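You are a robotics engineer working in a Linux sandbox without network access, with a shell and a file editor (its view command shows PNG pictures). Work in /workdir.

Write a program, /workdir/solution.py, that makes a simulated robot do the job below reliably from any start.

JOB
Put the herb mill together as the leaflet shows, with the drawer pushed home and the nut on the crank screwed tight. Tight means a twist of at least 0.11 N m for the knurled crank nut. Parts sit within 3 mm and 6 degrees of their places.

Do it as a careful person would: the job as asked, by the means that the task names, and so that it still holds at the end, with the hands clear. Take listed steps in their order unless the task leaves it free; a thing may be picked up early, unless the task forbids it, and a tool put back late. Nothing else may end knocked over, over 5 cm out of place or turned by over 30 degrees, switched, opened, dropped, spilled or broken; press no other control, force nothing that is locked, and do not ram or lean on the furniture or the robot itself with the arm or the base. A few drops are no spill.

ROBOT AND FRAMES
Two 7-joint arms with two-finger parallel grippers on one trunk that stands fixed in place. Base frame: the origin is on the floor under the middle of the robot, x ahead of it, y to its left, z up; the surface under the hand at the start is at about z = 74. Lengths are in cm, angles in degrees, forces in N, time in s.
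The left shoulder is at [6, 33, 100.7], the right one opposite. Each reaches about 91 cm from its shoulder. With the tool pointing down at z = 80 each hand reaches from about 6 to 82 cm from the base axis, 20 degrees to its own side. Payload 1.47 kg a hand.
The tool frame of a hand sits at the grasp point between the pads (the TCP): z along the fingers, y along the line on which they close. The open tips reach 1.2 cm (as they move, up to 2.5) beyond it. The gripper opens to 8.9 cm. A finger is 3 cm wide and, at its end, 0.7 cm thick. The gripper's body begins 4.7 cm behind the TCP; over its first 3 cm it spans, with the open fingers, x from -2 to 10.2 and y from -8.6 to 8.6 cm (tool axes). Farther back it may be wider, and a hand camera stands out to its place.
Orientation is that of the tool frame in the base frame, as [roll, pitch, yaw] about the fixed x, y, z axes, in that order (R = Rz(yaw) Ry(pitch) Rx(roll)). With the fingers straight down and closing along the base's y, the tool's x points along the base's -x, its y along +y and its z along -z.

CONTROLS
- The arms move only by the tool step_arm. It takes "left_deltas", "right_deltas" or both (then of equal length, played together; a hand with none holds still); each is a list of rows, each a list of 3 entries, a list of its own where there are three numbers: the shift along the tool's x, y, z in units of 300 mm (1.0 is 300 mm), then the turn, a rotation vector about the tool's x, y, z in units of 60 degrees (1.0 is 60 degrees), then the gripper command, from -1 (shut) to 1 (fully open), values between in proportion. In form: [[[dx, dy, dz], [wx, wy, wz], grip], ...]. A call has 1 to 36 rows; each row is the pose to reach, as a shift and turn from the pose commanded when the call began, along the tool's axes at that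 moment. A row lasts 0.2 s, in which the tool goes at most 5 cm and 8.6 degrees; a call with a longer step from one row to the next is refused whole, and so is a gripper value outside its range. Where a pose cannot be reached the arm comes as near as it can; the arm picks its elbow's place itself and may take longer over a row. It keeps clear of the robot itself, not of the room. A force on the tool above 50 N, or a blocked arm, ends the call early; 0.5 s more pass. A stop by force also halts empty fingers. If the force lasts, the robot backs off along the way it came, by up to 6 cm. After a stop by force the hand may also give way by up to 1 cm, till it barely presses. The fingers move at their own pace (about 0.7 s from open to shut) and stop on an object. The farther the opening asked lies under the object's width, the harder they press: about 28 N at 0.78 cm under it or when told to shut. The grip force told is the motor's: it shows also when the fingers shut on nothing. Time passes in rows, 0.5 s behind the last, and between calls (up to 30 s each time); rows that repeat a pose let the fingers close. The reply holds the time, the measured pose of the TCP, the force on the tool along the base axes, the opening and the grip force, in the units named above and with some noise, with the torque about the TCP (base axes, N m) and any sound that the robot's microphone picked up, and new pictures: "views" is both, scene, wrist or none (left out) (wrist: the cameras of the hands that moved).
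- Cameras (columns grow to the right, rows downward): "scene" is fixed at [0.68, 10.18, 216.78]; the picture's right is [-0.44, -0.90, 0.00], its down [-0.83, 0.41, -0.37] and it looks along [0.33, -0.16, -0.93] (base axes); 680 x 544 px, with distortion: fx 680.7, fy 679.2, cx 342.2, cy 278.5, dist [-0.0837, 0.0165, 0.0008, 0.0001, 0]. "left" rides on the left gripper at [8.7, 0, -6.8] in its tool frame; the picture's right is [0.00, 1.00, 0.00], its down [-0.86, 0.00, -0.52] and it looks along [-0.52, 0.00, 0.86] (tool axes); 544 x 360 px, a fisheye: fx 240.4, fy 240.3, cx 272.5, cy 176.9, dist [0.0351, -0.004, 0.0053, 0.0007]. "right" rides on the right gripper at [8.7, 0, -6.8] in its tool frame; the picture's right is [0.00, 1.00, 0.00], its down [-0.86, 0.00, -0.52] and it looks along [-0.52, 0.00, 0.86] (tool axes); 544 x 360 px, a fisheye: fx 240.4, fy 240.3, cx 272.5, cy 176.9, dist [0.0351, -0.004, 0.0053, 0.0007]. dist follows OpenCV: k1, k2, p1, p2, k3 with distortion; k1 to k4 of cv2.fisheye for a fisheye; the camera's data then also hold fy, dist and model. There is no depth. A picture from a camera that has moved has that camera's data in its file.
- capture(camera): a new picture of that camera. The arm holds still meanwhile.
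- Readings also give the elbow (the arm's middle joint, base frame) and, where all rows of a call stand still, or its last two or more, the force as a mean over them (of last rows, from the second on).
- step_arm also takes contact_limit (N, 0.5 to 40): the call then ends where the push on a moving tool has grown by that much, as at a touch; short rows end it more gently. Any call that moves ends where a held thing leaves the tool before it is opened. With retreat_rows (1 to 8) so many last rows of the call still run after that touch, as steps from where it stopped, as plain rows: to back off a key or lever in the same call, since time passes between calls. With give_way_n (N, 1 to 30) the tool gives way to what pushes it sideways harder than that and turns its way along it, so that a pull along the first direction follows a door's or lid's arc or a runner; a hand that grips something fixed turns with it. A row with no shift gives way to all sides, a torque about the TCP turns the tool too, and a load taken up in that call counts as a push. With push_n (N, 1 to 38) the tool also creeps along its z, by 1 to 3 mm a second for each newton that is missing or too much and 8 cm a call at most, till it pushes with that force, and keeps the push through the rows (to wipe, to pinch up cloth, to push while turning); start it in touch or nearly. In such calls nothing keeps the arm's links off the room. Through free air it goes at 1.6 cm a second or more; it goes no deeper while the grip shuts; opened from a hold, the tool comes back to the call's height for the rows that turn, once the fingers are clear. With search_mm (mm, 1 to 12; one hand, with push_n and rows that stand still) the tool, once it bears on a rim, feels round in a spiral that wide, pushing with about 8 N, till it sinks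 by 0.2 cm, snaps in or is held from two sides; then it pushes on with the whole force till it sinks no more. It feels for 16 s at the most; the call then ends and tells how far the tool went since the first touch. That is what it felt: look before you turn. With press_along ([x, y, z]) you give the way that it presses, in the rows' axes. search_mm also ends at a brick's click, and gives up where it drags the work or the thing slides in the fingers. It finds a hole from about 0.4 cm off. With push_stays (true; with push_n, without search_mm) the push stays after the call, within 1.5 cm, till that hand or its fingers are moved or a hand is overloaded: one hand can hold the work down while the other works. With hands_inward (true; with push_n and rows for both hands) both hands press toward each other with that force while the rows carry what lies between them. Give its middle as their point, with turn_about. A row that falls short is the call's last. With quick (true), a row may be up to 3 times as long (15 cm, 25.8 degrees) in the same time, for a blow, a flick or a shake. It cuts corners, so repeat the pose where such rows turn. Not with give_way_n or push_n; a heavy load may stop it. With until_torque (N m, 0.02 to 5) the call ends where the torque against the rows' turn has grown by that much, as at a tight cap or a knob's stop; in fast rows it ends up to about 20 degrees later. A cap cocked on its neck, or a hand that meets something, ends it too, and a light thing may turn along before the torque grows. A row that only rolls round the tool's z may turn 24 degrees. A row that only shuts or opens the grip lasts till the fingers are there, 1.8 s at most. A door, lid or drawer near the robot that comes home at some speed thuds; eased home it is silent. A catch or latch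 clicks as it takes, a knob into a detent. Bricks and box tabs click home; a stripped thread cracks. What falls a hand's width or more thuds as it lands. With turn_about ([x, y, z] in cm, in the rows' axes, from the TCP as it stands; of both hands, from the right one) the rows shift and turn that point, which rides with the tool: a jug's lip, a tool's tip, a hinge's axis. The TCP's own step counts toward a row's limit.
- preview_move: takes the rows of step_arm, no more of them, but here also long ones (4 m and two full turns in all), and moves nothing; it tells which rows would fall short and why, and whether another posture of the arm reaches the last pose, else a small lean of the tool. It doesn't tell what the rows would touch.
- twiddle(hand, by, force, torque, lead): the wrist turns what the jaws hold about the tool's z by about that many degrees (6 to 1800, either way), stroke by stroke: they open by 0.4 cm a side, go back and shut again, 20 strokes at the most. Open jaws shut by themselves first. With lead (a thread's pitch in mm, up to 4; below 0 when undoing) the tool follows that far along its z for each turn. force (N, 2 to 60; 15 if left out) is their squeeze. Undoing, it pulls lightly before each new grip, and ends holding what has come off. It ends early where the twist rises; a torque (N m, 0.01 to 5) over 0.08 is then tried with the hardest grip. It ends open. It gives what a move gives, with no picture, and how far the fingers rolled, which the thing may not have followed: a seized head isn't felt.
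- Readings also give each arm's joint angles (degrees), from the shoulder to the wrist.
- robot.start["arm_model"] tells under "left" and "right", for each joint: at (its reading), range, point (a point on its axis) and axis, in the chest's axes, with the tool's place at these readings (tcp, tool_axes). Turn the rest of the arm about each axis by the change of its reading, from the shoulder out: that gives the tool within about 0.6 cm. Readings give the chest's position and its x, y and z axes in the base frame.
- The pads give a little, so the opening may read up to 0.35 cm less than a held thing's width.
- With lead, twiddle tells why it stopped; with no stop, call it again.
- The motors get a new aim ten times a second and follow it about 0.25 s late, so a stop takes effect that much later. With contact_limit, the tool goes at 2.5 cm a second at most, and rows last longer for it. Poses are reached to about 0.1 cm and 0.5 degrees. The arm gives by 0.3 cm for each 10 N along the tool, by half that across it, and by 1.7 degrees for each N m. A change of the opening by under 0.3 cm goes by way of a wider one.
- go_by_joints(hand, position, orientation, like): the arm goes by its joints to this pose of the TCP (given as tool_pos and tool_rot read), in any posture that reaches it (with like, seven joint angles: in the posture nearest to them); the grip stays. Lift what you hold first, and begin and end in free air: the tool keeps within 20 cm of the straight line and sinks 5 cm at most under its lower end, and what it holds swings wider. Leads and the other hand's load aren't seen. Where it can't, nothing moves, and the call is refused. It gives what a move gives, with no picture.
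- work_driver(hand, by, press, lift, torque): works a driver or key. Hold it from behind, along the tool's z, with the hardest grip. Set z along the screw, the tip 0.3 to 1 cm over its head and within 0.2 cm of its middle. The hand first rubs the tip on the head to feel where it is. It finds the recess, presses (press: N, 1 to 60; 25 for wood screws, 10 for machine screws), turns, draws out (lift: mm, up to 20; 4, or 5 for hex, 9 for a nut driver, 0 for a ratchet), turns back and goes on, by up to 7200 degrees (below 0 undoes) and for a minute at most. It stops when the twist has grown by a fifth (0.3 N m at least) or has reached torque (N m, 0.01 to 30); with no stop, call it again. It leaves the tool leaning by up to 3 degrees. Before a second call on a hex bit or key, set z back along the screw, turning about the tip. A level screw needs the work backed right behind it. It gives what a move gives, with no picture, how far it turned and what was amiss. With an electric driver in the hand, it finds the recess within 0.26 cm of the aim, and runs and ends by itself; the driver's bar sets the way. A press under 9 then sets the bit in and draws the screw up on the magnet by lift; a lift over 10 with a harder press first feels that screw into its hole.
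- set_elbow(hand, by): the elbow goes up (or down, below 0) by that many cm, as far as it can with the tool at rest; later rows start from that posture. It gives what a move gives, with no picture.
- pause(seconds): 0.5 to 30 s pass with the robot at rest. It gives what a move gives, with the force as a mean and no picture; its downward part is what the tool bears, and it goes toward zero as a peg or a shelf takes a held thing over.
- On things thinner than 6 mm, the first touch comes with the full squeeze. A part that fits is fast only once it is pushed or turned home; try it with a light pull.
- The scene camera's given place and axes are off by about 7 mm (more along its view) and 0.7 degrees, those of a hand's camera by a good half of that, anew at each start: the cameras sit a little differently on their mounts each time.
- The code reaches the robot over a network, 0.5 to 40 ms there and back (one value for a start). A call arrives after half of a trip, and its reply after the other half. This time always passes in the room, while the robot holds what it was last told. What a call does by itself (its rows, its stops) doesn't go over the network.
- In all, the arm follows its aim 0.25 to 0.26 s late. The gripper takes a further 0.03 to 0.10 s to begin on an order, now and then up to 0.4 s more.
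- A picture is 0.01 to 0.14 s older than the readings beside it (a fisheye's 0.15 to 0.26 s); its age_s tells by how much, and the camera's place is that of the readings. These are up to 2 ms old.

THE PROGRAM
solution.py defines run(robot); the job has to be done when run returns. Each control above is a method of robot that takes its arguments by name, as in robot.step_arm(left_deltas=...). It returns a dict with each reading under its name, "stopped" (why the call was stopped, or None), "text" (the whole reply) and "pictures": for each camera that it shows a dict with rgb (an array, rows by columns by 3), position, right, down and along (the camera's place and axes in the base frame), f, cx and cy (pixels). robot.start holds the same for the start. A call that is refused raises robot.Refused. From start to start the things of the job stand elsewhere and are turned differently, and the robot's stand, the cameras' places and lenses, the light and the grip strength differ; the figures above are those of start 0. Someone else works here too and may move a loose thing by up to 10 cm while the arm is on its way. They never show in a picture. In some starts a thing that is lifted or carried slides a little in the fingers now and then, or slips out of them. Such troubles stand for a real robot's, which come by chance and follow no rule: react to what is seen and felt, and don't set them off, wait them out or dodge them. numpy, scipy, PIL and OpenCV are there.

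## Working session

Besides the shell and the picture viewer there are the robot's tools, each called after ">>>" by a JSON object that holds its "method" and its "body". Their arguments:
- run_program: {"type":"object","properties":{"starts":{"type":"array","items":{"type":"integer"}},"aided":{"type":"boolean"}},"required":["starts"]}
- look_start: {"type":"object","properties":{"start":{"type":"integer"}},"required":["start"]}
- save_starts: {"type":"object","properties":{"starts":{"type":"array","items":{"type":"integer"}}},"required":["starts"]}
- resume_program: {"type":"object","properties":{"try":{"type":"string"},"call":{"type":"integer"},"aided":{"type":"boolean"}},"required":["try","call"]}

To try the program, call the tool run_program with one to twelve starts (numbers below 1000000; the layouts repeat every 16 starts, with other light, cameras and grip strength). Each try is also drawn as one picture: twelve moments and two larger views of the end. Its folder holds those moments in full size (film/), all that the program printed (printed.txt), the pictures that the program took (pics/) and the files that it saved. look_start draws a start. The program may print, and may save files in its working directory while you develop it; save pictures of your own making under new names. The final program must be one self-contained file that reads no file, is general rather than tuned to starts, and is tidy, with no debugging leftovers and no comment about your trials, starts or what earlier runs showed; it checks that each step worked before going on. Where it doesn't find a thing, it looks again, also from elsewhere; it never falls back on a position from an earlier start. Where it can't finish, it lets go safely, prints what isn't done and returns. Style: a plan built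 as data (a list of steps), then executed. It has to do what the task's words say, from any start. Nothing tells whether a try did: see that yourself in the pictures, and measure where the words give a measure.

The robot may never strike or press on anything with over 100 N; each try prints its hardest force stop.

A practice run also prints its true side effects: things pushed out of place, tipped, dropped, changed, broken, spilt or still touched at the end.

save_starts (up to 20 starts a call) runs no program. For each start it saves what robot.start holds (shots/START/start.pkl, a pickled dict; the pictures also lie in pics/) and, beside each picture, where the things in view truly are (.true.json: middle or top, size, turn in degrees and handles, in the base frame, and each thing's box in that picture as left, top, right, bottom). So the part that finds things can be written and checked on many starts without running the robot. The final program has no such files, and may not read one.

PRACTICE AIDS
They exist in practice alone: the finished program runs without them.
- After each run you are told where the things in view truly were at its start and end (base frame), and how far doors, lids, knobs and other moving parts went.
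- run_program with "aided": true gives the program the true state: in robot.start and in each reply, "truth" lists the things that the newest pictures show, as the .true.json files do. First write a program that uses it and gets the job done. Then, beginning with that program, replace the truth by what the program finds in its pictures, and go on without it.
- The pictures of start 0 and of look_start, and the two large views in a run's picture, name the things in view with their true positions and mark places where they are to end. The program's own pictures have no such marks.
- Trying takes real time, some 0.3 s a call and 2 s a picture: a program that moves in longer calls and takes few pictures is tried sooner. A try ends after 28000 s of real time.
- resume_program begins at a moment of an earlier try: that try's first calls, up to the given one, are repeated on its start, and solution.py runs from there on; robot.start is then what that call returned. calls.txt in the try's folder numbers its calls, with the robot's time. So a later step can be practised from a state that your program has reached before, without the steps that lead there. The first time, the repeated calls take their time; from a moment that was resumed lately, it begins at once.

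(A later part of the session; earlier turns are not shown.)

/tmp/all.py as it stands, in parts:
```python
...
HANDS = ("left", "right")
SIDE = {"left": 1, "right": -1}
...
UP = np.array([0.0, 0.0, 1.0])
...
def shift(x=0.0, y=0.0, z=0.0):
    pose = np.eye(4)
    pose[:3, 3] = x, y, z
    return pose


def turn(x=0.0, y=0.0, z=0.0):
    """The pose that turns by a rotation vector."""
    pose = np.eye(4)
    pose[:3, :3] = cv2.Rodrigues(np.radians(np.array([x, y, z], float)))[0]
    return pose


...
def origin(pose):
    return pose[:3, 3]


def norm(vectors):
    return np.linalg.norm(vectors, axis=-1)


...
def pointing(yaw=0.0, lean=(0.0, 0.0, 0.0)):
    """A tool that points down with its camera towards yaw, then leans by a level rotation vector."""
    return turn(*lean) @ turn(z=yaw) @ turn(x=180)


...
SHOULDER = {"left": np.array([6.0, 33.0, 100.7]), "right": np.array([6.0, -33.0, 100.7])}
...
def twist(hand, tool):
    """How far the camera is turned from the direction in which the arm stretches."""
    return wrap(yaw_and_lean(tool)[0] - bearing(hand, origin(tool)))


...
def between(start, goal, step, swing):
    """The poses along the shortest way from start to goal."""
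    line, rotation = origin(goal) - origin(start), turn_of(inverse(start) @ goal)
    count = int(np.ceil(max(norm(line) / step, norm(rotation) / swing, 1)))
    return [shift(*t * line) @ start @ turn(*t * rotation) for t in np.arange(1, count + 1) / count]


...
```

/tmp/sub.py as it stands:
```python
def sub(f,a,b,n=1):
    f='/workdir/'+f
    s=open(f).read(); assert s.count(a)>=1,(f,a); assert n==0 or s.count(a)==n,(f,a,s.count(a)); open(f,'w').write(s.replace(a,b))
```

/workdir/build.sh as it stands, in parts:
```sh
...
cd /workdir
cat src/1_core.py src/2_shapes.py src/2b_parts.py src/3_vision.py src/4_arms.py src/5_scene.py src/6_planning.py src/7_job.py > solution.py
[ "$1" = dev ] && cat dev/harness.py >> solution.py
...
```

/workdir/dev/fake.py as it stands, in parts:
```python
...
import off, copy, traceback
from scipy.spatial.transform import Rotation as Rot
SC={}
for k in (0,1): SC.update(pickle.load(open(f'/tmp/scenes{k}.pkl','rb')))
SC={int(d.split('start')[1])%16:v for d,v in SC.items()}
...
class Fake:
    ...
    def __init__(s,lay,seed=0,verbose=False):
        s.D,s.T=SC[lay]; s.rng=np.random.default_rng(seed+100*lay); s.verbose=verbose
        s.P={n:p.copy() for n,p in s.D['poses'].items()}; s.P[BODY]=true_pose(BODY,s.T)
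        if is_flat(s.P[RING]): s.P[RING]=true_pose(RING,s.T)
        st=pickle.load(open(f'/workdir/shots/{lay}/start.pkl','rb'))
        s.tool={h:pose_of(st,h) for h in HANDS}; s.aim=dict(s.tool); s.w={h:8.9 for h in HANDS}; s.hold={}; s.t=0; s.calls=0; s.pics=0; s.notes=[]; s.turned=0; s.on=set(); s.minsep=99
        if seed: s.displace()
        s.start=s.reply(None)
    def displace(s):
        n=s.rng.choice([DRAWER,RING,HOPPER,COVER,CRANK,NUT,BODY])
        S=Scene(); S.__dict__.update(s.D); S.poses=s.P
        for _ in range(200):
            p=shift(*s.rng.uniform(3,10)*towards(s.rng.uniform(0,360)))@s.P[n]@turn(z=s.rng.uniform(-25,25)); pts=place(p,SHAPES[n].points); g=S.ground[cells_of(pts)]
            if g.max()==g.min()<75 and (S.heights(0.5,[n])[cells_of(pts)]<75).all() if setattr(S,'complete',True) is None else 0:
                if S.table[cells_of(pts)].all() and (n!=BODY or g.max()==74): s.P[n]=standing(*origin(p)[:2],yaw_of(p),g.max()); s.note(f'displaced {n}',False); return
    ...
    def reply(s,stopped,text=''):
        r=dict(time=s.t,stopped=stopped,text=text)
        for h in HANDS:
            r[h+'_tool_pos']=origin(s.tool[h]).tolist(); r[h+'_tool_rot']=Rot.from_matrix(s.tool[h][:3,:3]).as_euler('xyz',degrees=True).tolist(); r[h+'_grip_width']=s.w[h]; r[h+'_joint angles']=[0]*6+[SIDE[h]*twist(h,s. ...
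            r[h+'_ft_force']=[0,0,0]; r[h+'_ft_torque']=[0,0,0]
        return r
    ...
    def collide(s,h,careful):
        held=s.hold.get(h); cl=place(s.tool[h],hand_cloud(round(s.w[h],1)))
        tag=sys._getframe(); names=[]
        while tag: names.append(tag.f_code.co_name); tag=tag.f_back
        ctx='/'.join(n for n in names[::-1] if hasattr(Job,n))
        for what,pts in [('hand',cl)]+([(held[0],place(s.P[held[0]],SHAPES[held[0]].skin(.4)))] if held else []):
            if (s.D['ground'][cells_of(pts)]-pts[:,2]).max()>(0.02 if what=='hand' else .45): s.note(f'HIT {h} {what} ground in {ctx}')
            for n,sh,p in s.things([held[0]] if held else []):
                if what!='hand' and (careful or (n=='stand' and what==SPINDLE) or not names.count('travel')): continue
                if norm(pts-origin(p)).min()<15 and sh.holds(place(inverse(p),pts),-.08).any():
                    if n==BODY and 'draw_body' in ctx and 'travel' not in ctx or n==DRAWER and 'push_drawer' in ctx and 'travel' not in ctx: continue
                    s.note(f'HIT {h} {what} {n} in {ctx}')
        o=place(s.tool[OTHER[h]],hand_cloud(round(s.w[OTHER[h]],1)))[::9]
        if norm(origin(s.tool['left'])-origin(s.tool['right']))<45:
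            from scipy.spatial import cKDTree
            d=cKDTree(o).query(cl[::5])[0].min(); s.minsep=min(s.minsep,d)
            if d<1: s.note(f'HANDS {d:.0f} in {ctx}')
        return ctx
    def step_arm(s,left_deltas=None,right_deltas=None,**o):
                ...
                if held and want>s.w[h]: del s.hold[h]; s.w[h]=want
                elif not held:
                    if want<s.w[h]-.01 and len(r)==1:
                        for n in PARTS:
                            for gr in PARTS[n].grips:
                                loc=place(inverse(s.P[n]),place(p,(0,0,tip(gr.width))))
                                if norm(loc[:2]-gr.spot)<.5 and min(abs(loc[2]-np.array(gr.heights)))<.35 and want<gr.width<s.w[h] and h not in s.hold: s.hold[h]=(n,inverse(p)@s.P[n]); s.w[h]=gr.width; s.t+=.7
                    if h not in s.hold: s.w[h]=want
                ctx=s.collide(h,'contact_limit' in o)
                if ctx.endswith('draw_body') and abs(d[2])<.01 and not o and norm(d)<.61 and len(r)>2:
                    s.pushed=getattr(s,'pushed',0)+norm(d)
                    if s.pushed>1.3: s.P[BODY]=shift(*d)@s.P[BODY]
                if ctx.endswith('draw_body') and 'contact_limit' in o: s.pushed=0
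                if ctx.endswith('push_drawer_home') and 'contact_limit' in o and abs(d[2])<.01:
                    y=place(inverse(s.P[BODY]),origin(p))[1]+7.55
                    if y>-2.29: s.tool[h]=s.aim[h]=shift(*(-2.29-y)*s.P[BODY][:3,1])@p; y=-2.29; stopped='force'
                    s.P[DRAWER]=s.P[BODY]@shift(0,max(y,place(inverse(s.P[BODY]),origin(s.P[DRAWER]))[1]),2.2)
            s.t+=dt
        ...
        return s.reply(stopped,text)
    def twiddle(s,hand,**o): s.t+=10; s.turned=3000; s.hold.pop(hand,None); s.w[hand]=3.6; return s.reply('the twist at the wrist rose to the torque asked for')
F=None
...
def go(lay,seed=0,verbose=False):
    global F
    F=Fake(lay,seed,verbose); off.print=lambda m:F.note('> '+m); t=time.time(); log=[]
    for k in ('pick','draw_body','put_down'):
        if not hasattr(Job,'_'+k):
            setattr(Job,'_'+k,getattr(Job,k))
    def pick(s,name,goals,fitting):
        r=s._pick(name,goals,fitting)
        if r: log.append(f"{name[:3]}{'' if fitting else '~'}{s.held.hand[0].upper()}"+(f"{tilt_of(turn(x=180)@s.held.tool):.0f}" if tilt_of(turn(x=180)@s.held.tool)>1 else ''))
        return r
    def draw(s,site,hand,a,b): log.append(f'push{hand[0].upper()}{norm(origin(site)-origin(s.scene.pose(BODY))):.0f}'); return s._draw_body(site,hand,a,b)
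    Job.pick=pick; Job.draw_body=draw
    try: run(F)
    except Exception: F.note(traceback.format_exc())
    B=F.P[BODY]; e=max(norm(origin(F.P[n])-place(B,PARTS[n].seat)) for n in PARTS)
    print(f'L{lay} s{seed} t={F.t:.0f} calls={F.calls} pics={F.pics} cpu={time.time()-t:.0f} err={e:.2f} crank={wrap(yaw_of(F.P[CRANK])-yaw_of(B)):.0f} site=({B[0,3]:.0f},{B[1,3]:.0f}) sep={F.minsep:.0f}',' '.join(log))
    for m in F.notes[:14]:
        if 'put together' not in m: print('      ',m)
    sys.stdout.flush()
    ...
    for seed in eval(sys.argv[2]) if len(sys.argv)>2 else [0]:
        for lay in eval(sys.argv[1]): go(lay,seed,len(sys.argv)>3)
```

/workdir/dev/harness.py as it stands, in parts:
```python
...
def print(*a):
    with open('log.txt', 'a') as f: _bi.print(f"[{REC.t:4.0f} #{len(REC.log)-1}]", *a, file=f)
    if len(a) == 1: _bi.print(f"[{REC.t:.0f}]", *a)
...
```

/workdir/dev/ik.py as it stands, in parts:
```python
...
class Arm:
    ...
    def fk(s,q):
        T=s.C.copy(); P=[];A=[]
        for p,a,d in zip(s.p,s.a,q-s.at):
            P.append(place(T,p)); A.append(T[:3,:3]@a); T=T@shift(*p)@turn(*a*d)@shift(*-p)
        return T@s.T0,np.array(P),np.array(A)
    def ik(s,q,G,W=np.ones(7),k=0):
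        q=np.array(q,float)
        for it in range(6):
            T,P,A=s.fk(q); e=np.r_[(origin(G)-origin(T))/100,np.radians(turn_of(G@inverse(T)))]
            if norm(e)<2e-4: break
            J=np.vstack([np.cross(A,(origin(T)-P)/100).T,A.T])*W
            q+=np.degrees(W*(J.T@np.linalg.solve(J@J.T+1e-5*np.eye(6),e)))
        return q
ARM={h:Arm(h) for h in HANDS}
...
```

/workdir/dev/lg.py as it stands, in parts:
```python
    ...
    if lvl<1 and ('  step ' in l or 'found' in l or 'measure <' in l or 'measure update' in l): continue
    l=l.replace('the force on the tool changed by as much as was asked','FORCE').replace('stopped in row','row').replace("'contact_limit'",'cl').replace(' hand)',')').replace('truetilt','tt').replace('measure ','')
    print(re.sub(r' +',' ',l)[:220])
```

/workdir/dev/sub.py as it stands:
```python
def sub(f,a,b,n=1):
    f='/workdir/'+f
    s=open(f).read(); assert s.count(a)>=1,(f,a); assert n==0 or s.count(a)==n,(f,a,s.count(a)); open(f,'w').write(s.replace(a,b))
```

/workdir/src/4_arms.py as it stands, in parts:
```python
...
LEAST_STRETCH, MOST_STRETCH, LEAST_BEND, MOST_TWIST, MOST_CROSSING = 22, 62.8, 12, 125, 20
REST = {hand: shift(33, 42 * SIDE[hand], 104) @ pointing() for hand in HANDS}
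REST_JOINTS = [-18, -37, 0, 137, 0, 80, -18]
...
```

```bash
cd /workdir/dev && python3 - <<'E'
from sub import sub
sub('dev/fake.py' if False else '/workdir/dev/fake.py','from scipy.spatial.transform import Rotation as Rot\n','from scipy.spatial.transform import Rotation as Rot\nfrom ik import ARM\n') if False else None
s=open('/workdir/dev/fake.py').read()
s=s.replace('from scipy.spatial.transform import Rotation as Rot\n','from scipy.spatial.transform import Rotation as Rot\nfrom ik import ARM\n')
s=s.replace("        if seed: s.displace()\n","        s.q={h:ARM[h].ik(np.array(st[h+'_joint angles']),s.tool[h]) for h in HANDS}; s.ey=(0,''); s.qmax=np.zeros(7); s.gos=0; s.side=(0,'')\n        if seed: s.displace()\n")
s=s.replace("r[h+'_joint angles']=[0]*6+[SIDE[h]*twist(h,s.tool[h])]","r[h+'_joint angles']=s.q[h].tolist(); r[h+'_elbow']=ARM[h].fk(s.q[h])[1][3].tolist()")
s=s.replace("                ctx=s.collide(h,'contact_limit' in o)\n","                ctx=s.collide(h,'contact_limit' in o); s.follow(h,ctx)\n")
s=s.replace("    def twiddle(s,hand","""    def follow(s,h,ctx):
        s.q[h]=q=ARM[h].ik(s.q[h],s.tool[h]); P=ARM[h].fk(q)[1]
        if s.calls<3: return
        s.qmax=np.maximum(s.qmax,np.abs(q))
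        if h=='left': s.ey=max(s.ey,(P[3][1],ctx))
        n=np.cross(UP,P[4]-SHOULDER[h]); s.side=max(s.side,(abs((P[3]-SHOULDER[h])@n/norm(n)),ctx))
        if s.verbose>1: print(h,ctx,origin(s.tool[h]),q.round(),P[3].round())
    def go_by_joints(s,hand,position,orientation,like):
        G=shift(*position)@turn(z=orientation[2])@turn(y=orientation[1])@turn(x=orientation[0]); q=np.array(like,float)
        for p in between(ARM[hand].fk(q)[0],G,3,8): q=ARM[hand].ik(q,p)
        if s.verbose: print('GO',hand,s.q[hand].round(),q.round())
        s.t+=1+np.abs(q-s.q[hand]).max()/40; s.q[hand]=q; s.tool[hand]=s.aim[hand]=G; s.gos+=1; s.calls+=1
        return s.reply(None)
    def twiddle(s,hand""")
s=s.replace("    for m in F.notes[:14]:","    print(f'      elbow y {F.ey[0]:.0f} {F.ey[1]} | side {F.side[0]:.0f} {F.side[1]} | qmax {F.qmax.round()} gos {F.gos}')\n    for m in F.notes[:14]:")
s=s.replace("go(lay,seed,len(sys.argv)>3)","go(lay,seed,int(sys.argv[3]) if len(sys.argv)>3 else 0)")
open('/workdir/dev/fake.py','w').write(s)
E
(python3 fake.py 'range(0,16,2)' > /tmp/f0.txt & python3 fake.py 'range(1,16,2)' > /tmp/f1.txt; wait); cat /tmp/f0.txt /tmp/f1.txt | cut -c1-200
```

```text
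L0 s0 t=565 calls=222 pics=56 cpu=19 err=0.07 crank=4 site=(48,0) sep=1 pushR10 dra~L draL rinR spiL hopR covR craR nutR
      elbow y 52 slide_drawer_in/make_room/draw_body/study_body/look/bring/park/travel | side 24 survey/study_body/look/bring/park/travel | qmax [139.  63. 143. 159.  98.  98. 116.] gos 4
       HANDS 1 in tighten_nut/run_nut_down/stroke
L2 s0 t=599 calls=235 pics=58 cpu=21 err=0.07 crank=4 site=(52,4) sep=1 cra~R pushL9 dra~L draR rinL spiL hopR covR craR nutR
      elbow y 50 slide_drawer_in/make_room/draw_body/study_body/look/bring/park/travel | side 25 survey/study_body/look/bring/park/travel | qmax [142.  67. 144. 163.  91. 102. 115.] gos 5
       HANDS 1 in tighten_nut/run_nut_down/stroke
L4 s0 t=504 calls=205 pics=51 cpu=18 err=0.07 crank=4 site=(59,-4) sep=2 rin~R dra~R8 draL rinL spiL hopR covR craR nutR
      elbow y 49 mount/fetch/pick/pick/bring/travel | side 23 slide_drawer_in/fetch/glance/look/bring/park/travel | qmax [118.  61. 157. 162.  93.  94. 127.] gos 1
L6 s0 t=493 calls=206 pics=51 cpu=17 err=0.07 crank=3 site=(54,-3) sep=1 dra~L draR rin~L8 rinL spiL hopL covR craR nutR
      elbow y 40 mount/fetch/pick/pick | side 19 survey/study_body/look/bring/park/travel | qmax [ 57.  60.  54. 160.  99.  88. 118.] gos 2
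L8 s0 t=523 calls=211 pics=51 cpu=21 err=0.07 crank=4 site=(43,10) sep=1 dra~L draR rinL spiL hopL covR craL nut~R16 nutR
      elbow y 52 mount/fetch/glance/look/bring/park/travel | side 24 survey/study_body/find_mouth/look/bring/park/travel | qmax [136.  60. 161. 159.  81.  96. 114.] gos 5
L10 s0 t=562 calls=227 pics=58 cpu=35 err=0.07 crank=4 site=(52,10) sep=1 hop~L pushL9 draL rin~L16 rinL spiL hopR covR craR nutR
      elbow y 53 survey/study_body/look/bring/park/travel | side 23 survey/study_body/look/bring/park/travel | qmax [163.  58. 135. 163.  84.  95. 113.] gos 3
       HANDS 1 in tighten_nut/run_nut_down/stroke
L12 s0 t=522 calls=213 pics=52 cpu=29 err=0.07 crank=4 site=(45,-0) sep=1 draL rin~L8 rinL spiL hopR covR cra~R craR nutR
      elbow y 54 mount/fetch/glance/look/bring/park/travel | side 24 mount/fetch/glance/look/bring/park/travel | qmax [161.  61. 169. 164. 101.  97. 114.] gos 3
       HANDS 1 in tighten_nut/run_nut_down/stroke
L14 s0 t=613 calls=250 pics=62 cpu=42 err=0.07 crank=4 site=(52,10) sep=1 dra~L cra~R pushL19 draL rin~L16 rinL spiL hopR cov~R16 covR craR nutR
      elbow y 47 mount/fetch/glance/look/bring/park/travel | side 26 survey/study_body/look/bring/park/travel | qmax [105.  67.  82. 163.  83. 102. 123.] gos 4
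       HANDS 1 in tighten_nut/run_nut_down/stroke
L1 s0 t=606 calls=242 pics=60 cpu=24 err=0.07 crank=4 site=(60,0) sep=1 pushR10 draL rin~L24 rinL spiL hopR cov~R16 covR cra~R16 craR nutR
      elbow y 50 slide_drawer_in/make_room/draw_body/study_body/look/bring/park/travel | side 26 slide_drawer_in/fetch/glance/look/bring/park/travel | qmax [140.  69. 143. 155.  88. 104. 114.] gos 4
L3 s0 t=508 calls=208 pics=51 cpu=18 err=0.07 crank=4 site=(58,-1) sep=1 hop~R draL rinR spiL hopL covR cra~L8 craR nutR
      elbow y 37 survey/tour/travel | side 25 survey/study_body/look/bring/park/travel | qmax [ 84.  66.  73. 161.  90. 101. 118.] gos 2
L5 s0 t=580 calls=232 pics=59 cpu=23 err=0.07 crank=4 site=(52,10) sep=1 pushL10 draL rin~L8 rinL spiL hopR cov~L8 covR cra~L craR nutR
      elbow y 41 survey/tour/travel | side 25 slide_drawer_in/fetch/glance/look/bring/park/travel | qmax [166.  66. 175. 161.  83. 101. 121.] gos 2
       HANDS 1 in tighten_nut/run_nut_down/stroke
L7 s0 t=633 calls=253 pics=62 cpu=28 err=0.07 crank=4 site=(56,6) sep=1 rin~L cra~L pushL21 draL rinL spiL hopR cov~L24 covL craR nut~R8 nutR
      elbow y 54 mount/fetch/glance/look/bring/park/travel | side 26 slide_drawer_in/fetch/glance/look/bring/park/travel | qmax [162.  68. 173. 160.  89. 103. 109.] gos 4
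       HANDS 1 in tighten_nut/run_nut_down/stroke
L9 s0 t=551 calls=217 pics=56 cpu=31 err=0.07 crank=4 site=(60,0) sep=1 rin~R pushR9 draL rinL spiL hopR covR craR nutR
      elbow y 49 slide_drawer_in/make_room/draw_body/study_body/look/bring/park/travel | side 21 tighten_nut/park/travel | qmax [144.  61. 166. 161.  89.  91. 111.] gos 3
L11 s0 t=551 calls=222 pics=57 cpu=31 err=0.07 crank=4 site=(56,-6) sep=2 pushR11 draL rin~R rinL spiL hopR covR cra~R8 craR nutR
      elbow y 48 slide_drawer_in/make_room/draw_body/study_body/look/bring/park/travel | side 26 slide_drawer_in/fetch/glance/look/bring/park/travel | qmax [147.  67. 146. 164.  98. 102. 106.] gos 4
L13 s0 t=583 calls=232 pics=59 cpu=38 err=0.07 crank=4 site=(56,6) sep=1 cra~L pushL17 draL rin~L rinL spiL hop~R24 hopR covR craL nutR
      elbow y 52 slide_drawer_in/make_room/draw_body/study_body/look/bring/park/travel | side 25 slide_drawer_in/fetch/glance/look/bring/park/travel | qmax [161.  65. 172. 159.  86. 101. 126.] gos 4
       HANDS 1 in tighten_nut/run_nut_down/stroke
L15 s0 t=552 calls=219 pics=56 cpu=32 err=0.07 crank=4 site=(48,14) sep=1 pushL9 draL rinL spiL hopR covR cra~R craR nutR
      elbow y 46 survey/study_body/look/bring/park/travel | side 26 slide_drawer_in/fetch/glance/look/bring/park/travel | qmax [100.  69.  78. 161.  79. 104. 128.] gos 3
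```

```bash
cd /workdir/dev && python3 - <<'E'
from ik import *
for p in [(52,45,104),(56,44,103),(58,44,102)]:
  for h in HANDS:
    G=shift(p[0],p[1]*SIDE[h],p[2])@pointing(); q=np.array([-18,-37,0,137,0,80,-18.])
    T=ARM[h].fk(q)[0]
    for g in between(T,G,1,3):
        q=ARM[h].ik(q,g,W=np.array([1,1,.01,1,1,1,1]))
    print(p,h,q.round(),ARM[h].fk(q)[1][3])
E
cp ../src/4_arms.py /tmp/4_arms.bak
python3 - <<'E'
from sub import sub
sub('src/4_arms.py','shift(33, 42 * SIDE[hand], 104)','shift(56, 44 * SIDE[hand], 103)')
E
grep -n "REST" ../src/4_arms.py; cat sub.py
```

```text
(52, 45, 104) left [-15.  -1.   0. 106.   0.  75. -15.] [ 10.7   34.22 130.07]
(52, 45, 104) right [-15.  -1.   0. 106.  -0.  75. -15.] [ 10.7  -34.22 130.07]
(56, 44, 103) left [-12.   6.   0.  99.   0.  75. -12.] [ 14.32  34.83 129.22]
(56, 44, 103) right [-12.   6.   0.  99.  -0.  75. -12.] [ 14.32 -34.83 129.22]
(58, 44, 102) left [-12.  10.   0.  95.   0.  74. -12.] [ 16.26  35.17 128.56]
(58, 44, 102) right [-12.  10.   0.  95.  -0.  74. -12.] [ 16.26 -35.17 128.56]
8:REST = {hand: shift(56, 44 * SIDE[hand], 103) @ pointing() for hand in HANDS}
9:REST_JOINTS = [-18, -37, 0, 137, 0, 80, -18]
131:            self.reading = self.robot.go_by_joints(hand=hand, position=origin(REST[hand]).tolist(),
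132:                                                   orientation=[180, 0, 0], like=REST_JOINTS)
def sub(f,a,b,n=1):
    f='/workdir/'+f
    s=open(f).read(); assert s.count(a)>=1,(f,a); assert n==0 or s.count(a)==n,(f,a,s.count(a)); open(f,'w').write(s.replace(a,b))
```

```bash
cd /workdir/dev && python3 - <<'E'
from sub import sub
sub('src/4_arms.py','REST_JOINTS = [-18, -37, 0, 137, 0, 80, -18]','REST_JOINTS = [-12, 6, 0, 99, 0, 75, -12]')
sub('dev/fake.py',"        for what,pts in [('hand',cl)]","        if os.environ.get('FAST'): return ctx\n        for what,pts in [('hand',cl)]")
E
cat > all.sh <<'E'
#!/bin/bash
cd /workdir/dev
(OMP_NUM_THREADS=1 python3 fake.py 'range(0,16,2)' "${1:-[0]}" > /tmp/f0.txt 2>&1 & OMP_NUM_THREADS=1 python3 fake.py 'range(1,16,2)' "${1:-[0]}" > /tmp/f1.txt 2>&1; wait); cat /tmp/f0.txt /tmp/f1.txt | grep -v "HANDS 1 in tighten" | sed 's/slide_drawer_in/sdi/g; s/bring\///g; s/\/travel//g' | cut -c1-200
E
chmod +x all.sh; time FAST=1 ./all.sh
```

```text
L0 s0 t=562 calls=223 pics=56 cpu=21 err=0.07 crank=4 site=(48,0) sep=99 pushR10 dra~L draL rinR spiL hopR covR craR nutR
      elbow y 39 mount/fetch/pick/pick/park | side 7 survey/tour | qmax [ 64.  51.  52. 160.  98.  76. 114.] gos 5
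L2 s0 t=594 calls=235 pics=58 cpu=22 err=0.07 crank=4 site=(52,4) sep=99 cra~R pushL9 dra~L draR rinL spiL hopR covR craR nutR
      elbow y 42 survey/tour | side 11 mount/fetch/pick/pick/park | qmax [ 80.  61.  65. 164.  91.  82. 111.] gos 5
L4 s0 t=503 calls=207 pics=51 cpu=16 err=0.07 crank=4 site=(59,-4) sep=99 rin~R dra~R8 draL rinL spiL hopR covR craR nutR
      elbow y 41 survey/tour | side 10 sdi/fetch/pick/pick/park | qmax [ 70.  60.  53. 163.  96.  82. 111.] gos 3
L6 s0 t=491 calls=207 pics=51 cpu=16 err=0.07 crank=3 site=(54,-3) sep=99 dra~L draR rin~L8 rinL spiL hopL covR craR nutR
      elbow y 42 mount/fetch/pick/pick | side 13 sdi/fetch/pick/pick/park | qmax [ 61.  61.  54. 160.  98.  89. 139.] gos 3
L8 s0 t=525 calls=212 pics=51 cpu=18 err=0.07 crank=4 site=(43,10) sep=99 dra~L draR rinL spiL hopL covR craL nut~R16 nutR
      elbow y 41 sdi/fetch/set_aside/pick/pick | side 21 mount/fetch/glance/look/park | qmax [ 88.  58. 115. 160.  81.  89. 148.] gos 6
L10 s0 t=559 calls=227 pics=58 cpu=26 err=0.07 crank=4 site=(52,10) sep=99 hop~L pushL9 draL rin~L16 rinL spiL hopR covR craR nutR
      elbow y 36 mount/fetch/glance/look | side 9 mount/fetch/glance/look | qmax [ 50.  51.  57. 162.  84.  86. 150.] gos 3
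L12 s0 t=521 calls=215 pics=52 cpu=20 err=0.07 crank=4 site=(45,-0) sep=99 draL rin~L8 rinL spiL hopR covR cra~R craR nutR
      elbow y 44 mount/fetch/pick/pick | side 13 push_drawer_home | qmax [ 74.  61. 120. 164. 101.  76. 117.] gos 5
L14 s0 t=612 calls=252 pics=62 cpu=32 err=0.07 crank=4 site=(52,10) sep=99 dra~L cra~R pushL19 draL rin~L16 rinL spiL hopR cov~R16 covR craR nutR
      elbow y 37 mount/fetch/pick/pick | side 13 mount/fetch/glance/look | qmax [105.  56. 126. 163.  83.  89. 141.] gos 6
L1 s0 t=598 calls=243 pics=60 cpu=23 err=0.07 crank=4 site=(60,0) sep=99 pushR10 draL rin~L24 rinL spiL hopR cov~R16 covR cra~R16 craR nutR
      elbow y 46 mount/fetch/set_aside/put_down/release | side 11 sdi/make_room/draw_body/study_body/look | qmax [ 62.  56.  72. 159.  88.  88. 136.] gos 5
L3 s0 t=505 calls=209 pics=51 cpu=17 err=0.07 crank=4 site=(58,-1) sep=99 hop~R draL rinR spiL hopL covR cra~L8 craR nutR
      elbow y 42 survey/tour | side 9 survey/tour | qmax [ 69.  55.  49. 161.  94.  83. 114.] gos 3
L5 s0 t=581 calls=235 pics=59 cpu=22 err=0.07 crank=4 site=(52,10) sep=99 pushL10 draL rin~L8 rinL spiL hopR cov~L8 covR cra~L craR nutR
      elbow y 44 mount/fetch/pick/pick | side 13 mount/release | qmax [ 83.  65.  89. 161.  84.  86. 141.] gos 5
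L7 s0 t=623 calls=254 pics=62 cpu=32 err=0.07 crank=4 site=(56,6) sep=99 rin~L cra~L pushL21 draL rinL spiL hopR cov~L24 covL craR nut~R8 nutR
      elbow y 38 sdi/fetch/pick/pick | side 10 survey/park | qmax [ 86.  60.  84. 161.  87.  88. 140.] gos 5
L9 s0 t=543 calls=218 pics=56 cpu=24 err=0.07 crank=4 site=(60,0) sep=99 rin~R pushR9 draL rinL spiL hopR covR craR nutR
      elbow y 47 mount/fetch/pick/pick | side 14 push_drawer_home | qmax [128.  58. 140. 162.  91.  87. 111.] gos 4
L11 s0 t=543 calls=222 pics=57 cpu=24 err=0.07 crank=4 site=(56,-6) sep=99 pushR11 draL rin~R rinL spiL hopR covR cra~R8 craR nutR
      elbow y 39 survey/tour | side 8 sdi | qmax [ 64.  50.  68. 164.  99.  82. 112.] gos 4
L13 s0 t=565 calls=231 pics=59 cpu=28 err=0.07 crank=4 site=(56,6) sep=99 cra~L pushL17 draL rin~L rinL spiL hop~R24 hopR covR craL nutR
      elbow y 40 survey/tour | side 10 mount/fetch/pick/pick | qmax [ 69.  57.  70. 159.  88.  90. 123.] gos 3
L15 s0 t=551 calls=220 pics=56 cpu=20 err=0.07 crank=4 site=(48,14) sep=99 pushL9 draL rinL spiL hopR covR cra~R craR nutR
      elbow y 38 mount/fetch/glance/look | side 5 survey/park | qmax [ 64.  53.  49. 162.  77.  88. 141.] gos 4
real	3m10.372s
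user	5m50.889s
sys	0m6.354s
```

```bash
cd /workdir/dev && for s in 8 3 12; do echo == $s; grep -n "STEP mount crank" -A45 ../runs/015_start$s/log.txt | awk '/STEP start_nut/{exit} {print}' | sed 's/the force on the tool changed by as much as was asked/FORCE/; s/  */ /g' | cut -c1-210; done
```

```text
== 8
194:[ 313 #160] STEP mount crank real 559
195-[ 316 #161] step fetch/glance/look {} r [ 39.27 -11.52 91.08] F[0.0, -0.8, 0.6] w8.88 ["right joints allow a turn about the tool's z of: [220.0, -220.0]"]
196-[ 316 #162] measure update crank 0.80 [42.97 -7.16 74. ] yaw -119.2 tilt 0.0 moved [ 0.03 0.02 -0. ] err [-0.02 0.01 0. -0.24] truetilt 0
197-[ 320 #163] step fetch/pick/park {} r [ 33.17 -42.09 104. ] F[0.0, -0.7, -0.3] w8.88 ["right joints allow a turn about the tool's z of: [280.0, -250.0]"]
198-[ 326 #164] step mount/fetch/pick {} l [42.72 -6.93 81.24] F[-0.6, 0.6, -0.7] w4.65 ["left joints allow a turn about the tool's z of: [140.0, -250.0]"]
199-[ 326 #165] measure update crank 0.76 [42.98 -7.16 74. ] yaw -119.1 tilt 0.0 moved [ 0.01 -0. -0. ] err [-0.01 0.01 0. -0.1 ] truetilt 0
200-[ 327 #166] step mount/fetch/pick {} l [42.72 -6.96 80.27] F[1.0, -0.5, 0.0] w4.65 ["left joints allow a turn about the tool's z of: [140.0, -280.0]"]
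201-[ 329 #167] step mount/fetch/pick {'contact_limit': 5} l [42.74 -6.88 76.35] F[0.1, 0.9, 2.3] w4.65 ["left joints allow a turn about the tool's z of: [140.0, -280.0]"]
202-[ 330 #168] step mount/fetch/pick {} l [42.72 -6.87 76.35] F[0.9, 0.3, 2.5] w4.65 ["left joints allow a turn about the tool's z of: [140.0, -280.0]"]
203-[ 330 #169] step mount/fetch/pick {} l [42.87 -7.02 76.44] F[0.1, 0.7, -0.4] w4.65 ["left joints allow a turn about the tool's z of: [140.0, -280.0]"]
204-[ 331 #170] step mount/fetch/pick {} l [42.96 -7.16 76.71] F[-0.6, -0.2, 0.3] w4.65 ["left joints allow a turn about the tool's z of: [140.0, -280.0]"]
205-[ 332 #171] step mount/fetch/pick {} l [42.96 -7.14 76.62] F[0.6, 0.1, 0.9] w2.19 ["left joints allow a turn about the tool's z of: [140.0, -280.0]"]
206-[ 332 #171] PICK crank True left lean 0 twist -72 w 2.19 goal [42.63 10.3 91.75] [11.0, 39.1, 40.1, 108.4, -34.9, 45.7, -49.0] err [ 0.06 0.04 -0.05 -0.3 ] truetilt 0
207-[ 336 #172] step mount/present {} l [42.66 10.11 98.51] F[0.0, 0.6, -1.0] w2.19 ["left joints allow a turn about the tool's z of: [180.0, -210.0]"]
208-[ 336 #173] measure check_in_hand crank 0.66 [42.65 10.11 96.01] yaw -19.8 tilt 0.5 moved [ 0.01 -0.03 0.17] err [-0.07 -0.06 0.21 0.21] truetilt 1
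209-[ 336 #173] measure check_in_hand crank 0.55 [42.89 10.03 95.51] yaw -19.9 tilt 3.8 moved [ 0.24 -0.11 0.17] err [ 0.17 -0.14 -0.29 0.14] truetilt 1
210-[ 336 #173] measure present body 0.83 [42.67 10.29 74. ] yaw -112.2 tilt 0.0 moved [ 0.04 -0.01 0. ] err [ 0.07 -0.01 -0. -0.18] truetilt 0
211-[ 338 #174] step mount/insert {} l [42.73 10.17 96.7 ] F[-0.3, -0.1, -0.2] w2.19 ["left joints allow a turn about the tool's z of: [180.0, -210.0]"]
212-[ 339 #175] step mount/insert {} l [42.75 10.21 96.69] F[-1.0, -1.5, -0.3] w2.19 ["left joints allow a turn about the tool's z of: [180.0, -210.0]"]
213-[ 339 #176] step mount/insert {} l [42.76 10.31 96.78] F[0.6, -0.1, -0.5] w2.19 ["left joints allow a turn about the tool's z of: [180.0, -210.0]"]
214-[ 342 #177] step mount/insert {'contact_limit': 3} l [42.85 10.41 95.06] F[-0.5, -0.3, 0.2] w2.19 ["left joints allow a turn about the tool's z of: [180.0, -210.0]", 'stopped in row 9 (left hand): FORCE']
215-[ 342 #178] step mount/insert {} l [42.82 10.52 95.45] F[-1.4, -1.4, -1.8] w2.19 ["left joints allow a turn about the tool's z of: [180.0, -210.0]"]
216-[ 343 #179] step mount/insert {} l [42.82 10.39 95.47] F[0.1, -0.8, 0.3] w2.19 ["left joints allow a turn about the tool's z of: [180.0, -210.0]"]
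217-[ 344 #180] step mount/insert {} l [42.82 10.28 95.45] F[-0.2, 0.0, -0.6] w2.19 ["left joints allow a turn about the tool's z of: [180.0, -210.0]"]
218-[ 346 #181] step mount/insert {'contact_limit': 3} l [42.75 10.23 94.37] F[0.8, 0.0, -0.5] w2.19 ["left joints allow a turn about the tool's z of: [180.0, -210.0]", 'stopped in row 7 (left hand): FORCE']
219-[ 346 #181] INSERTED crank [ 0.1 -0.08 0.12]
220-[ 347 #182] step mount/release {} l [42.8 10.34 94.37] F[0.7, 0.8, 0.5] w3.81 ["left joints allow a turn about the tool's z of: [180.0, -210.0]"]
221-[ 348 #183] step mount/release {} l [42.79 10.26 99.49] F[0.4, -0.4, 0.2] w3.81 ["left joints allow a turn about the tool's z of: [180.0, -210.0]"]
222-[ 348 #184] measure check_seat crank 0.61 [42.67 10.25 91.81] yaw -21.7 tilt 10.6 moved [-0.09 0.05 0.06] err [-0.37 0.13 1.31 -0.66] truetilt 10
223-[ 348 #184] measure check_seat spindle 0.58 [42.71 10.22 81.29] yaw 70.1 tilt 1.1 moved [ 0. -0. 0.] err [ 0.01 -0.08 0.29 1.09] truetilt 1
== 3
238:[ 366 #195] STEP mount crank real 666
239-[ 371 #196] step glance/look/park {} r [ 33.13 -42.07 104.12] F[0.4, -0.6, 0.4] w4.18 ["right joints allow a turn about the tool's z of: [280.0, -250.0]"]
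240-[ 376 #197] step fetch/glance/look {} l [69.4 4.6 92.93] F[-0.3, -0.3, -1.2] w8.84 ["left joints allow a turn about the tool's z of: [210.0, -210.0]"]
241-[ 376 #198] measure update crank 0.79 [73.08 -0.6 74. ] yaw 96.6 tilt 0.0 moved [-0.05 -0. -0. ] err [-0.07 -0.03 0. -0.39] truetilt 0
242-[ 376 #198] measure <genexpr> nut 0.84 [ 51.03 -14.1 74.04] yaw -0.0 tilt 1.9 moved [-0.02 -0.02 0.04] err [-0.07 -0. 0.04 -0. ] truetilt 0
243-[ 376 #198] PICK crank True False 
244-[ 376 #198] STEP set_aside crank real 679
245-[ 381 #199] step fetch/set_aside/pick {} l [71.79 6.78 83.1 ] F[-0.1, -0.7, 0.2] w4.95 ["left joints allow a turn about the tool's z of: [180.0, -200.0]"]
246-[ 381 #200] measure update crank 0.66 [73.08 -0.75 74. ] yaw 96.5 tilt 0.0 moved [-0. -0.14 0. ] err [-0.07 -0.17 0. -0.55] truetilt 0
247-[ 382 #201] step fetch/set_aside/pick {} l [71.84 6.68 82.08] F[0.6, 0.3, 0.1] w4.95 ["left joints allow a turn about the tool's z of: [180.0, -200.0]"]
248-[ 384 #202] step fetch/set_aside/pick {'contact_limit': 5} l [71.9 6.6 78.14] F[0.1, 1.2, -0.5] w4.95 ["left joints allow a turn about the tool's z of: [190.0, -200.0]"]
249-[ 384 #203] step fetch/set_aside/pick {} l [71.91 6.61 78.17] F[-0.2, -0.2, 0.9] w4.95 ["left joints allow a turn about the tool's z of: [190.0, -200.0]"]
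250-[ 385 #204] step fetch/set_aside/pick {} l [71.89 6.7 78.03] F[-0.4, 0.6, 0.4] w4.95 ["left joints allow a turn about the tool's z of: [190.0, -200.0]"]
251-[ 386 #205] step fetch/set_aside/pick {} l [71.9 6.7 78. ] F[-0.3, 0.3, -0.9] w4.95 ["left joints allow a turn about the tool's z of: [190.0, -200.0]"]
252-[ 387 #206] step fetch/set_aside/pick {} l [71.9 6.72 77.96] F[0.0, -0.5, -0.1] w2.36 ["left joints allow a turn about the tool's z of: [190.0, -200.0]"]
253-[ 387 #206] PICK crank False left lean 8 twist -2 w 2.36 goal [38.38 -9.48 74. ] [31.8, 56.3, -16.5, 66.9, 18.1, 51.2, -10.6] err [-0.11 -0.06 -0.01 -0.44] truetilt 0
254-[ 391 #207] step fetch/set_aside/put_down {} l [41.91 -2.7 80.32] F[-0.3, -0.4, -1.0] w2.36 ["left joints allow a turn about the tool's z of: [200.0, -230.0]"]
255-[ 394 #208] step fetch/set_aside/put_down {'contact_limit': 3} l [41.89 -2.75 77.96] F[0.2, 0.3, 0.8] w2.36 ["left joints allow a turn about the tool's z of: [200.0, -230.0]", 'stopped in row 10 (left hand)
256-[ 395 #209] step set_aside/put_down/release {} l [41.89 -2.74 77.95] F[0.0, -0.1, 0.4] w3.95 ["left joints allow a turn about the tool's z of: [200.0, -230.0]"]
257-[ 396 #210] step set_aside/put_down/release {} l [41.94 -2.74 82.94] F[-0.1, 0.0, -0.3] w3.95 ["left joints allow a turn about the tool's z of: [160.0, -230.0]"]
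258-[ 401 #211] step glance/look/park {} l [ 33.14 42.03 103.92] F[0.7, 0.3, -0.8] w3.95 ["left joints allow a turn about the tool's z of: [250.0, -280.0]"]
259-[ 406 #212] step fetch/glance/look {} r [38.49 -7.8 91.02] F[0.4, 0.8, 0.2] w8.9 ["right joints allow a turn about the tool's z of: [220.0, -220.0]"]
260-[ 406 #213] measure update crank 0.83 [38.47 -9.46 74. ] yaw 60.6 tilt 0.0 moved [ 0.09 0.02 -0. ] err [ 0.02 -0.06 -0. 0.57] truetilt 0
261-[ 406 #213] measure <genexpr> nut 0.89 [ 51.14 -14.13 74.04] yaw 0.0 tilt 3.0 moved [ 0.09 -0.05 0.04] err [ 0.04 -0.03 0.04 0. ] truetilt 0
262-[ 409 #214] step mount/fetch/pick {} r [38.47 -9.57 81.7 ] F[0.3, 0.7, 0.1] w4.7 ["right joints allow a turn about the tool's z of: [190.0, -150.0]"]
263-[ 409 #215] measure update crank 0.78 [38.43 -9.54 74. ] yaw 60.5 tilt 0.0 moved [-0.04 -0.08 -0. ] err [-0.02 -0.13 -0. 0.51] truetilt 0
264-[ 410 #216] step mount/fetch/pick {} r [38.41 -9.67 80.62] F[0.4, 0.2, -0.3] w4.7 ["right joints allow a turn about the tool's z of: [200.0, -190.0]"]
265-[ 412 #217] step mount/fetch/pick {'contact_limit': 5} r [38.47 -9.65 76.67] F[0.8, 0.0, 0.0] w4.7 ["right joints allow a turn about the tool's z of: [200.0, -190.0]"]
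266-[ 413 #218] step mount/fetch/pick {} r [38.46 -9.67 76.68] F[-0.1, 0.6, 0.3] w4.7 ["right joints allow a turn about the tool's z of: [200.0, -190.0]"]
267-[ 413 #219] step mount/fetch/pick {} r [38.45 -9.57 76.68] F[0.4, -0.5, 0.1] w4.7 ["right joints allow a turn about the tool's z of: [200.0, -190.0]"]
268-[ 414 #220] step mount/fetch/pick {} r [38.45 -9.57 76.67] F[0.0, -1.0, -0.3] w4.7 ["right joints allow a turn about the tool's z of: [200.0, -190.0]"]
269-[ 415 #221] step mount/fetch/pick {} r [38.45 -9.57 76.67] F[0.2, -0.2, 0.6] w4.7 ["right joints allow a turn about the tool's z of: [200.0, -190.0]"]
270-[ 416 #222] step mount/fetch/pick {} r [38.46 -9.58 76.67] F[0.4, 0.6, 0.1] w2.19 ["right joints allow a turn about the tool's z of: [200.0, -190.0]"]
271-[ 416 #222] PICK crank True right lean 0 twist 25 w 2.19 goal [58.56 -1.23 91.75] [7.6, 11.4, 26.8, 143.4, -12.0, 26.8, -15.9] err [-0.03 -0.15 -0. -0.3 ] truetilt 0
272-[ 420 #223] step mount/present {} r [58.57 -1.15 98.37] F[0.1, -0.4, -0.5] w2.19 ["right joints allow a turn about the tool's z of: [150.0, -230.0]"]
273-[ 420 #224] measure check_in_hand crank 0.70 [58.65 -1.2 95.74] yaw 4.6 tilt 0.5 moved [ 0.08 -0.04 0.04] err [-0.07 -0.07 0.04 -0.38] truetilt 0
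274-[ 420 #224] measure check_in_hand crank 0.70 [58.65 -1.2 95.74] yaw 4.6 tilt 0.5 moved [ 0.08 -0.04 0.54] err [-0.07 -0.07 0.04 -0.38] truetilt 0
275-[ 420 #224] measure present body 0.79 [58.59 -1.31 74. ] yaw -85.6 tilt 0.0 moved [ 0.03 -0.08 0. ] err [ 0.09 -0.01 0. 0.39] truetilt 0
276-[ 421 #225] step mount/insert {} r [58.5 -1.21 96.86] F[0.0, 0.2, -0.3] w2.19 ["right joints allow a turn about the tool's z of: [150.0, -230.0]"]
277-[ 422 #226] step mount/insert {} r [58.64 -1.32 96.82] F[0.4, -0.2, -0.4] w2.19 ["right joints allow a turn about the tool's z of: [150.0, -230.0]"]
278-[ 425 #227] step mount/insert {'contact_limit': 3} r [58.55 -1.27 94.48] F[-0.6, -0.4, -0.8] w2.19 ["right joints allow a turn about the tool's z of: [150.0, -230.0]", 'stopped in row 12 (right hand): FORCE
279-[ 425 #227] INSERTED crank [-0.04 0.05 0.1 ]
280-[ 426 #228] step mount/release {} r [58.55 -1.27 94.47] F[1.0, -0.2, -0.6] w3.8 ["right joints allow a turn about the tool's z of: [150.0, -230.0]"]
281-[ 427 #229] step mount/release {} r [58.51 -1.2 99.57] F[-0.6, -0.8, 0.4] w3.8 ["right joints allow a turn about the tool's z of: [150.0, -220.0]"]
282-[ 427 #230] measure check_seat crank 0.64 [58.56 -1.28 91.91] yaw 3.5 tilt 10.1 moved [-0.06 0.02 0.16] err [-0.35 0.01 1.41 0.45] truetilt 9
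283-[ 427 #230] measure check_seat spindle 0.57 [58.57 -1.31 81.18] yaw 94.3 tilt 0.3 moved [-0. -0. 0.] err [-0.03 -0.01 0.18 1.29] truetilt 1
== 12
226:[ 353 #187] STEP mount crank real 644
227-[ 357 #188] step fetch/glance/look {} r [ 61.32 -20.61 91.4 ] F[0.5, 0.0, -0.1] w8.88 ["right joints allow a turn about the tool's z of: [220.0, -180.0]"]
228-[ 357 #189] measure update crank 0.84 [ 68.59 -20.74 74.8 ] yaw 167.1 tilt 0.0 moved [-0.04 -0.04 -0. ] err [ 0.08 -0.01 0. 0.1 ] truetilt 0
229-[ 357 #189] measure <genexpr> nut 0.83 [ 74.15 -40.46 74.83] yaw 0.1 tilt 1.9 moved [-0.05 -0.04 0.03] err [ 0.05 -0.06 0.03 0. ] truetilt 0
230-[ 357 #189] PICK crank True False 
231-[ 357 #189] STEP set_aside crank real 651
232-[ 362 #190] step fetch/set_aside/pick {} r [ 68.56 -20.79 82.6 ] F[-0.4, 0.7, -0.3] w4.72 ["right joints allow a turn about the tool's z of: [180.0, -210.0]"]
233-[ 362 #191] measure update crank 0.76 [ 68.36 -20.71 74.8 ] yaw 166.9 tilt 0.0 moved [-0.23 0.02 -0. ] err [-0.14 0.02 0. -0.11] truetilt 0
234-[ 363 #192] step fetch/set_aside/pick {} r [ 68.31 -20.79 81.64] F[-0.2, -0.1, -0.7] w4.72 ["right joints allow a turn about the tool's z of: [180.0, -220.0]"]
235-[ 365 #193] step fetch/set_aside/pick {'contact_limit': 5} r [ 68.31 -20.83 77.68] F[0.3, -0.6, 0.5] w4.72 ["right joints allow a turn about the tool's z of: [180.0, -220.0]"]
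236-[ 366 #194] step fetch/set_aside/pick {} r [ 68.31 -20.84 77.72] F[-0.2, 0.0, 0.4] w4.72 ["right joints allow a turn about the tool's z of: [180.0, -220.0]"]
237-[ 366 #195] step fetch/set_aside/pick {} r [ 68.38 -20.74 77.7 ] F[-0.1, 0.1, 0.8] w4.72 ["right joints allow a turn about the tool's z of: [180.0, -220.0]"]
238-[ 368 #196] step fetch/set_aside/pick {} r [ 68.36 -20.72 77.69] F[-0.3, 0.6, 0.1] w2.18 ["right joints allow a turn about the tool's z of: [180.0, -220.0]"]
239-[ 368 #196] PICK crank False right lean 0 twist -24 w 2.18 goal [ 49.23 -28.5 74. ] [30.2, 48.4, -26.0, 82.7, 23.7, 54.6, 11.0] err [-0.26 0.11 -0.03 -0.1 ] truetilt 0
240-[ 371 #197] step fetch/set_aside/put_down {} r [ 49.11 -28.49 79.21] F[-0.2, 0.7, 0.2] w2.18 ["right joints allow a turn about the tool's z of: [210.0, -180.0]"]
241-[ 373 #198] step fetch/set_aside/put_down {'contact_limit': 3} r [ 49.22 -28.45 76.92] F[0.0, -0.7, 0.8] w2.18 ["right joints allow a turn about the tool's z of: [210.0, -180.0]", 'stopped in row 10 (right 
242-[ 374 #199] step set_aside/put_down/release {} r [ 49.17 -28.35 76.88] F[0.3, 0.2, 0.0] w3.8 ["right joints allow a turn about the tool's z of: [210.0, -180.0]"]
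243-[ 375 #200] step set_aside/put_down/release {} r [ 49.18 -28.57 81.97] F[0.3, 0.8, -0.2] w3.8 ["right joints allow a turn about the tool's z of: [210.0, -180.0]"]
244-[ 378 #201] step fetch/glance/look {} r [ 43.1 -28.74 90.92] F[-0.5, 0.0, 0.2] w8.87 ["right joints allow a turn about the tool's z of: [220.0, -220.0]"]
245-[ 378 #202] measure update crank 0.77 [ 49.47 -28.39 74. ] yaw -180.0 tilt 0.0 moved [ 0.24 0.11 -0. ] err [ 0.07 0.01 -0. 0. ] truetilt 0
246-[ 381 #203] step mount/fetch/pick {} r [ 49.27 -28.45 81.7 ] F[0.0, 0.4, -0.1] w4.7 ["right joints allow a turn about the tool's z of: [210.0, -180.0]"]
247-[ 381 #204] measure update crank 0.72 [ 49.32 -28.42 74. ] yaw 179.9 tilt 0.0 moved [-0.15 -0.03 -0. ] err [-0.08 -0.02 -0. -0.14] truetilt 0
248-[ 382 #205] step mount/fetch/pick {} r [ 49.21 -28.41 80.7 ] F[-0.4, 0.2, -1.0] w4.7 ["right joints allow a turn about the tool's z of: [210.0, -180.0]"]
249-[ 384 #206] step mount/fetch/pick {'contact_limit': 5} r [ 49.16 -28.41 76.54] F[0.8, -0.2, -1.2] w4.7 ["right joints allow a turn about the tool's z of: [210.0, -180.0]"]
250-[ 385 #207] step mount/fetch/pick {} r [ 49.15 -28.42 76.54] F[0.0, -0.1, 1.2] w4.7 ["right joints allow a turn about the tool's z of: [210.0, -180.0]"]
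251-[ 385 #208] step mount/fetch/pick {} r [ 49.32 -28.41 76.71] F[0.5, 0.1, -0.5] w4.7 ["right joints allow a turn about the tool's z of: [210.0, -180.0]"]
252-[ 386 #209] step mount/fetch/pick {} r [ 49.35 -28.4 76.72] F[-0.6, 0.2, 0.2] w2.21 ["right joints allow a turn about the tool's z of: [210.0, -180.0]"]
253-[ 386 #209] PICK crank True right lean 0 twist -6 w 2.21 goal [45.01 -0.35 91.75] [40.3, 18.0, -32.8, 135.8, 19.5, 30.1, -7.9] err [-0.04 -0. 0.05 -0.2 ] truetilt 0
254-[ 390 #210] step mount/present {} r [45.04 -0.23 98.4 ] F[-0.7, -1.1, -0.5] w2.21 ["right joints allow a turn about the tool's z of: [170.0, -180.0]"]
255-[ 390 #211] measure check_in_hand crank 0.67 [44.89 -0.38 95.65] yaw -149.0 tilt 1.7 moved [-0.15 -0.16 -0.08] err [-0.18 -0.18 -0.05 0.02] truetilt 0
256-[ 390 #211] measure check_in_hand crank 0.50 [45.04 -0.3 95.22] yaw -149.0 tilt 6.9 moved [-0.01 -0.08 -0.01] err [-0.04 -0.11 -0.48 -0.02] truetilt 0
257-[ 390 #211] measure present body 0.78 [45.05 -0.41 74. ] yaw -57.8 tilt 0.0 moved [ 0.03 -0.06 0. ] err [ 0.05 -0.01 -0. 0.18] truetilt 0
258-[ 392 #212] step mount/insert {} r [45.32 -0.09 97.02] F[-0.1, -0.6, -1.4] w2.21 ["right joints allow a turn about the tool's z of: [170.0, -180.0]"]
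259-[ 392 #213] step mount/insert {} r [45.29 -0.27 97.06] F[0.1, 0.6, -0.6] w2.21 ["right joints allow a turn about the tool's z of: [170.0, -180.0]"]
260-[ 394 #214] step mount/insert {'contact_limit': 3} r [45.29 -0.25 96.62] F[-0.1, 0.0, 0.5] w2.21 ["right joints allow a turn about the tool's z of: [170.0, -180.0]", 'stopped in row 4 (right hand): FORCE']
261-[ 394 #215] step mount/insert {} r [45.26 -0.3 97.14] F[-0.1, -0.2, -0.2] w2.21 ["right joints allow a turn about the tool's z of: [170.0, -180.0]"]
262-[ 395 #216] step mount/insert {} r [45.15 -0.45 97.12] F[0.3, -1.0, 0.3] w2.21 ["right joints allow a turn about the tool's z of: [170.0, -180.0]"]
263-[ 396 #217] step mount/insert {} r [45.06 -0.41 97.08] F[-0.5, 0.3, 0.1] w2.21 ["right joints allow a turn about the tool's z of: [170.0, -180.0]"]
264-[ 397 #218] step mount/insert {} r [45.21 -0.37 97.06] F[0.8, 0.3, -0.5] w2.21 ["right joints allow a turn about the tool's z of: [170.0, -180.0]"]
265-[ 397 #219] step mount/insert {} r [45.21 -0.37 97.08] F[-0.2, 0.5, -1.4] w2.21 ["right joints allow a turn about the tool's z of: [170.0, -180.0]"]
266-[ 399 #220] step mount/insert {'contact_limit': 3} r [45.14 -0.32 96.6 ] F[0.7, -0.8, -0.2] w2.21 ["right joints allow a turn about the tool's z of: [170.0, -180.0]", 'stopped in row 4 (right hand): FORCE']
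267-[ 400 #221] step mount/insert {} r [45.13 -0.34 97.04] F[-0.3, -0.5, -0.5] w2.21 ["right joints allow a turn about the tool's z of: [170.0, -180.0]"]
268-[ 400 #222] step mount/insert {} r [45.25 -0.19 97.02] F[-0.3, -0.9, -1.1] w2.21 ["right joints allow a turn about the tool's z of: [170.0, -180.0]"]
269-[ 401 #223] step mount/insert {} r [45.17 -0.15 96.98] F[-0.2, 0.2, -0.3] w2.21 ["right joints allow a turn about the tool's z of: [170.0, -180.0]"]
270-[ 402 #224] step mount/insert {'contact_limit': 3} r [45.14 -0.18 96.61] F[-1.0, 0.3, 0.4] w2.21 ["right joints allow a turn about the tool's z of: [170.0, -180.0]", 'stopped in row 4 (right hand): FORCE']
271-[ 403 #225] step mount/insert {} r [45.13 -0.18 97.01] F[-0.3, 0.3, -1.4] w2.21 ["right joints allow a turn about the tool's z of: [170.0, -180.0]"]
```

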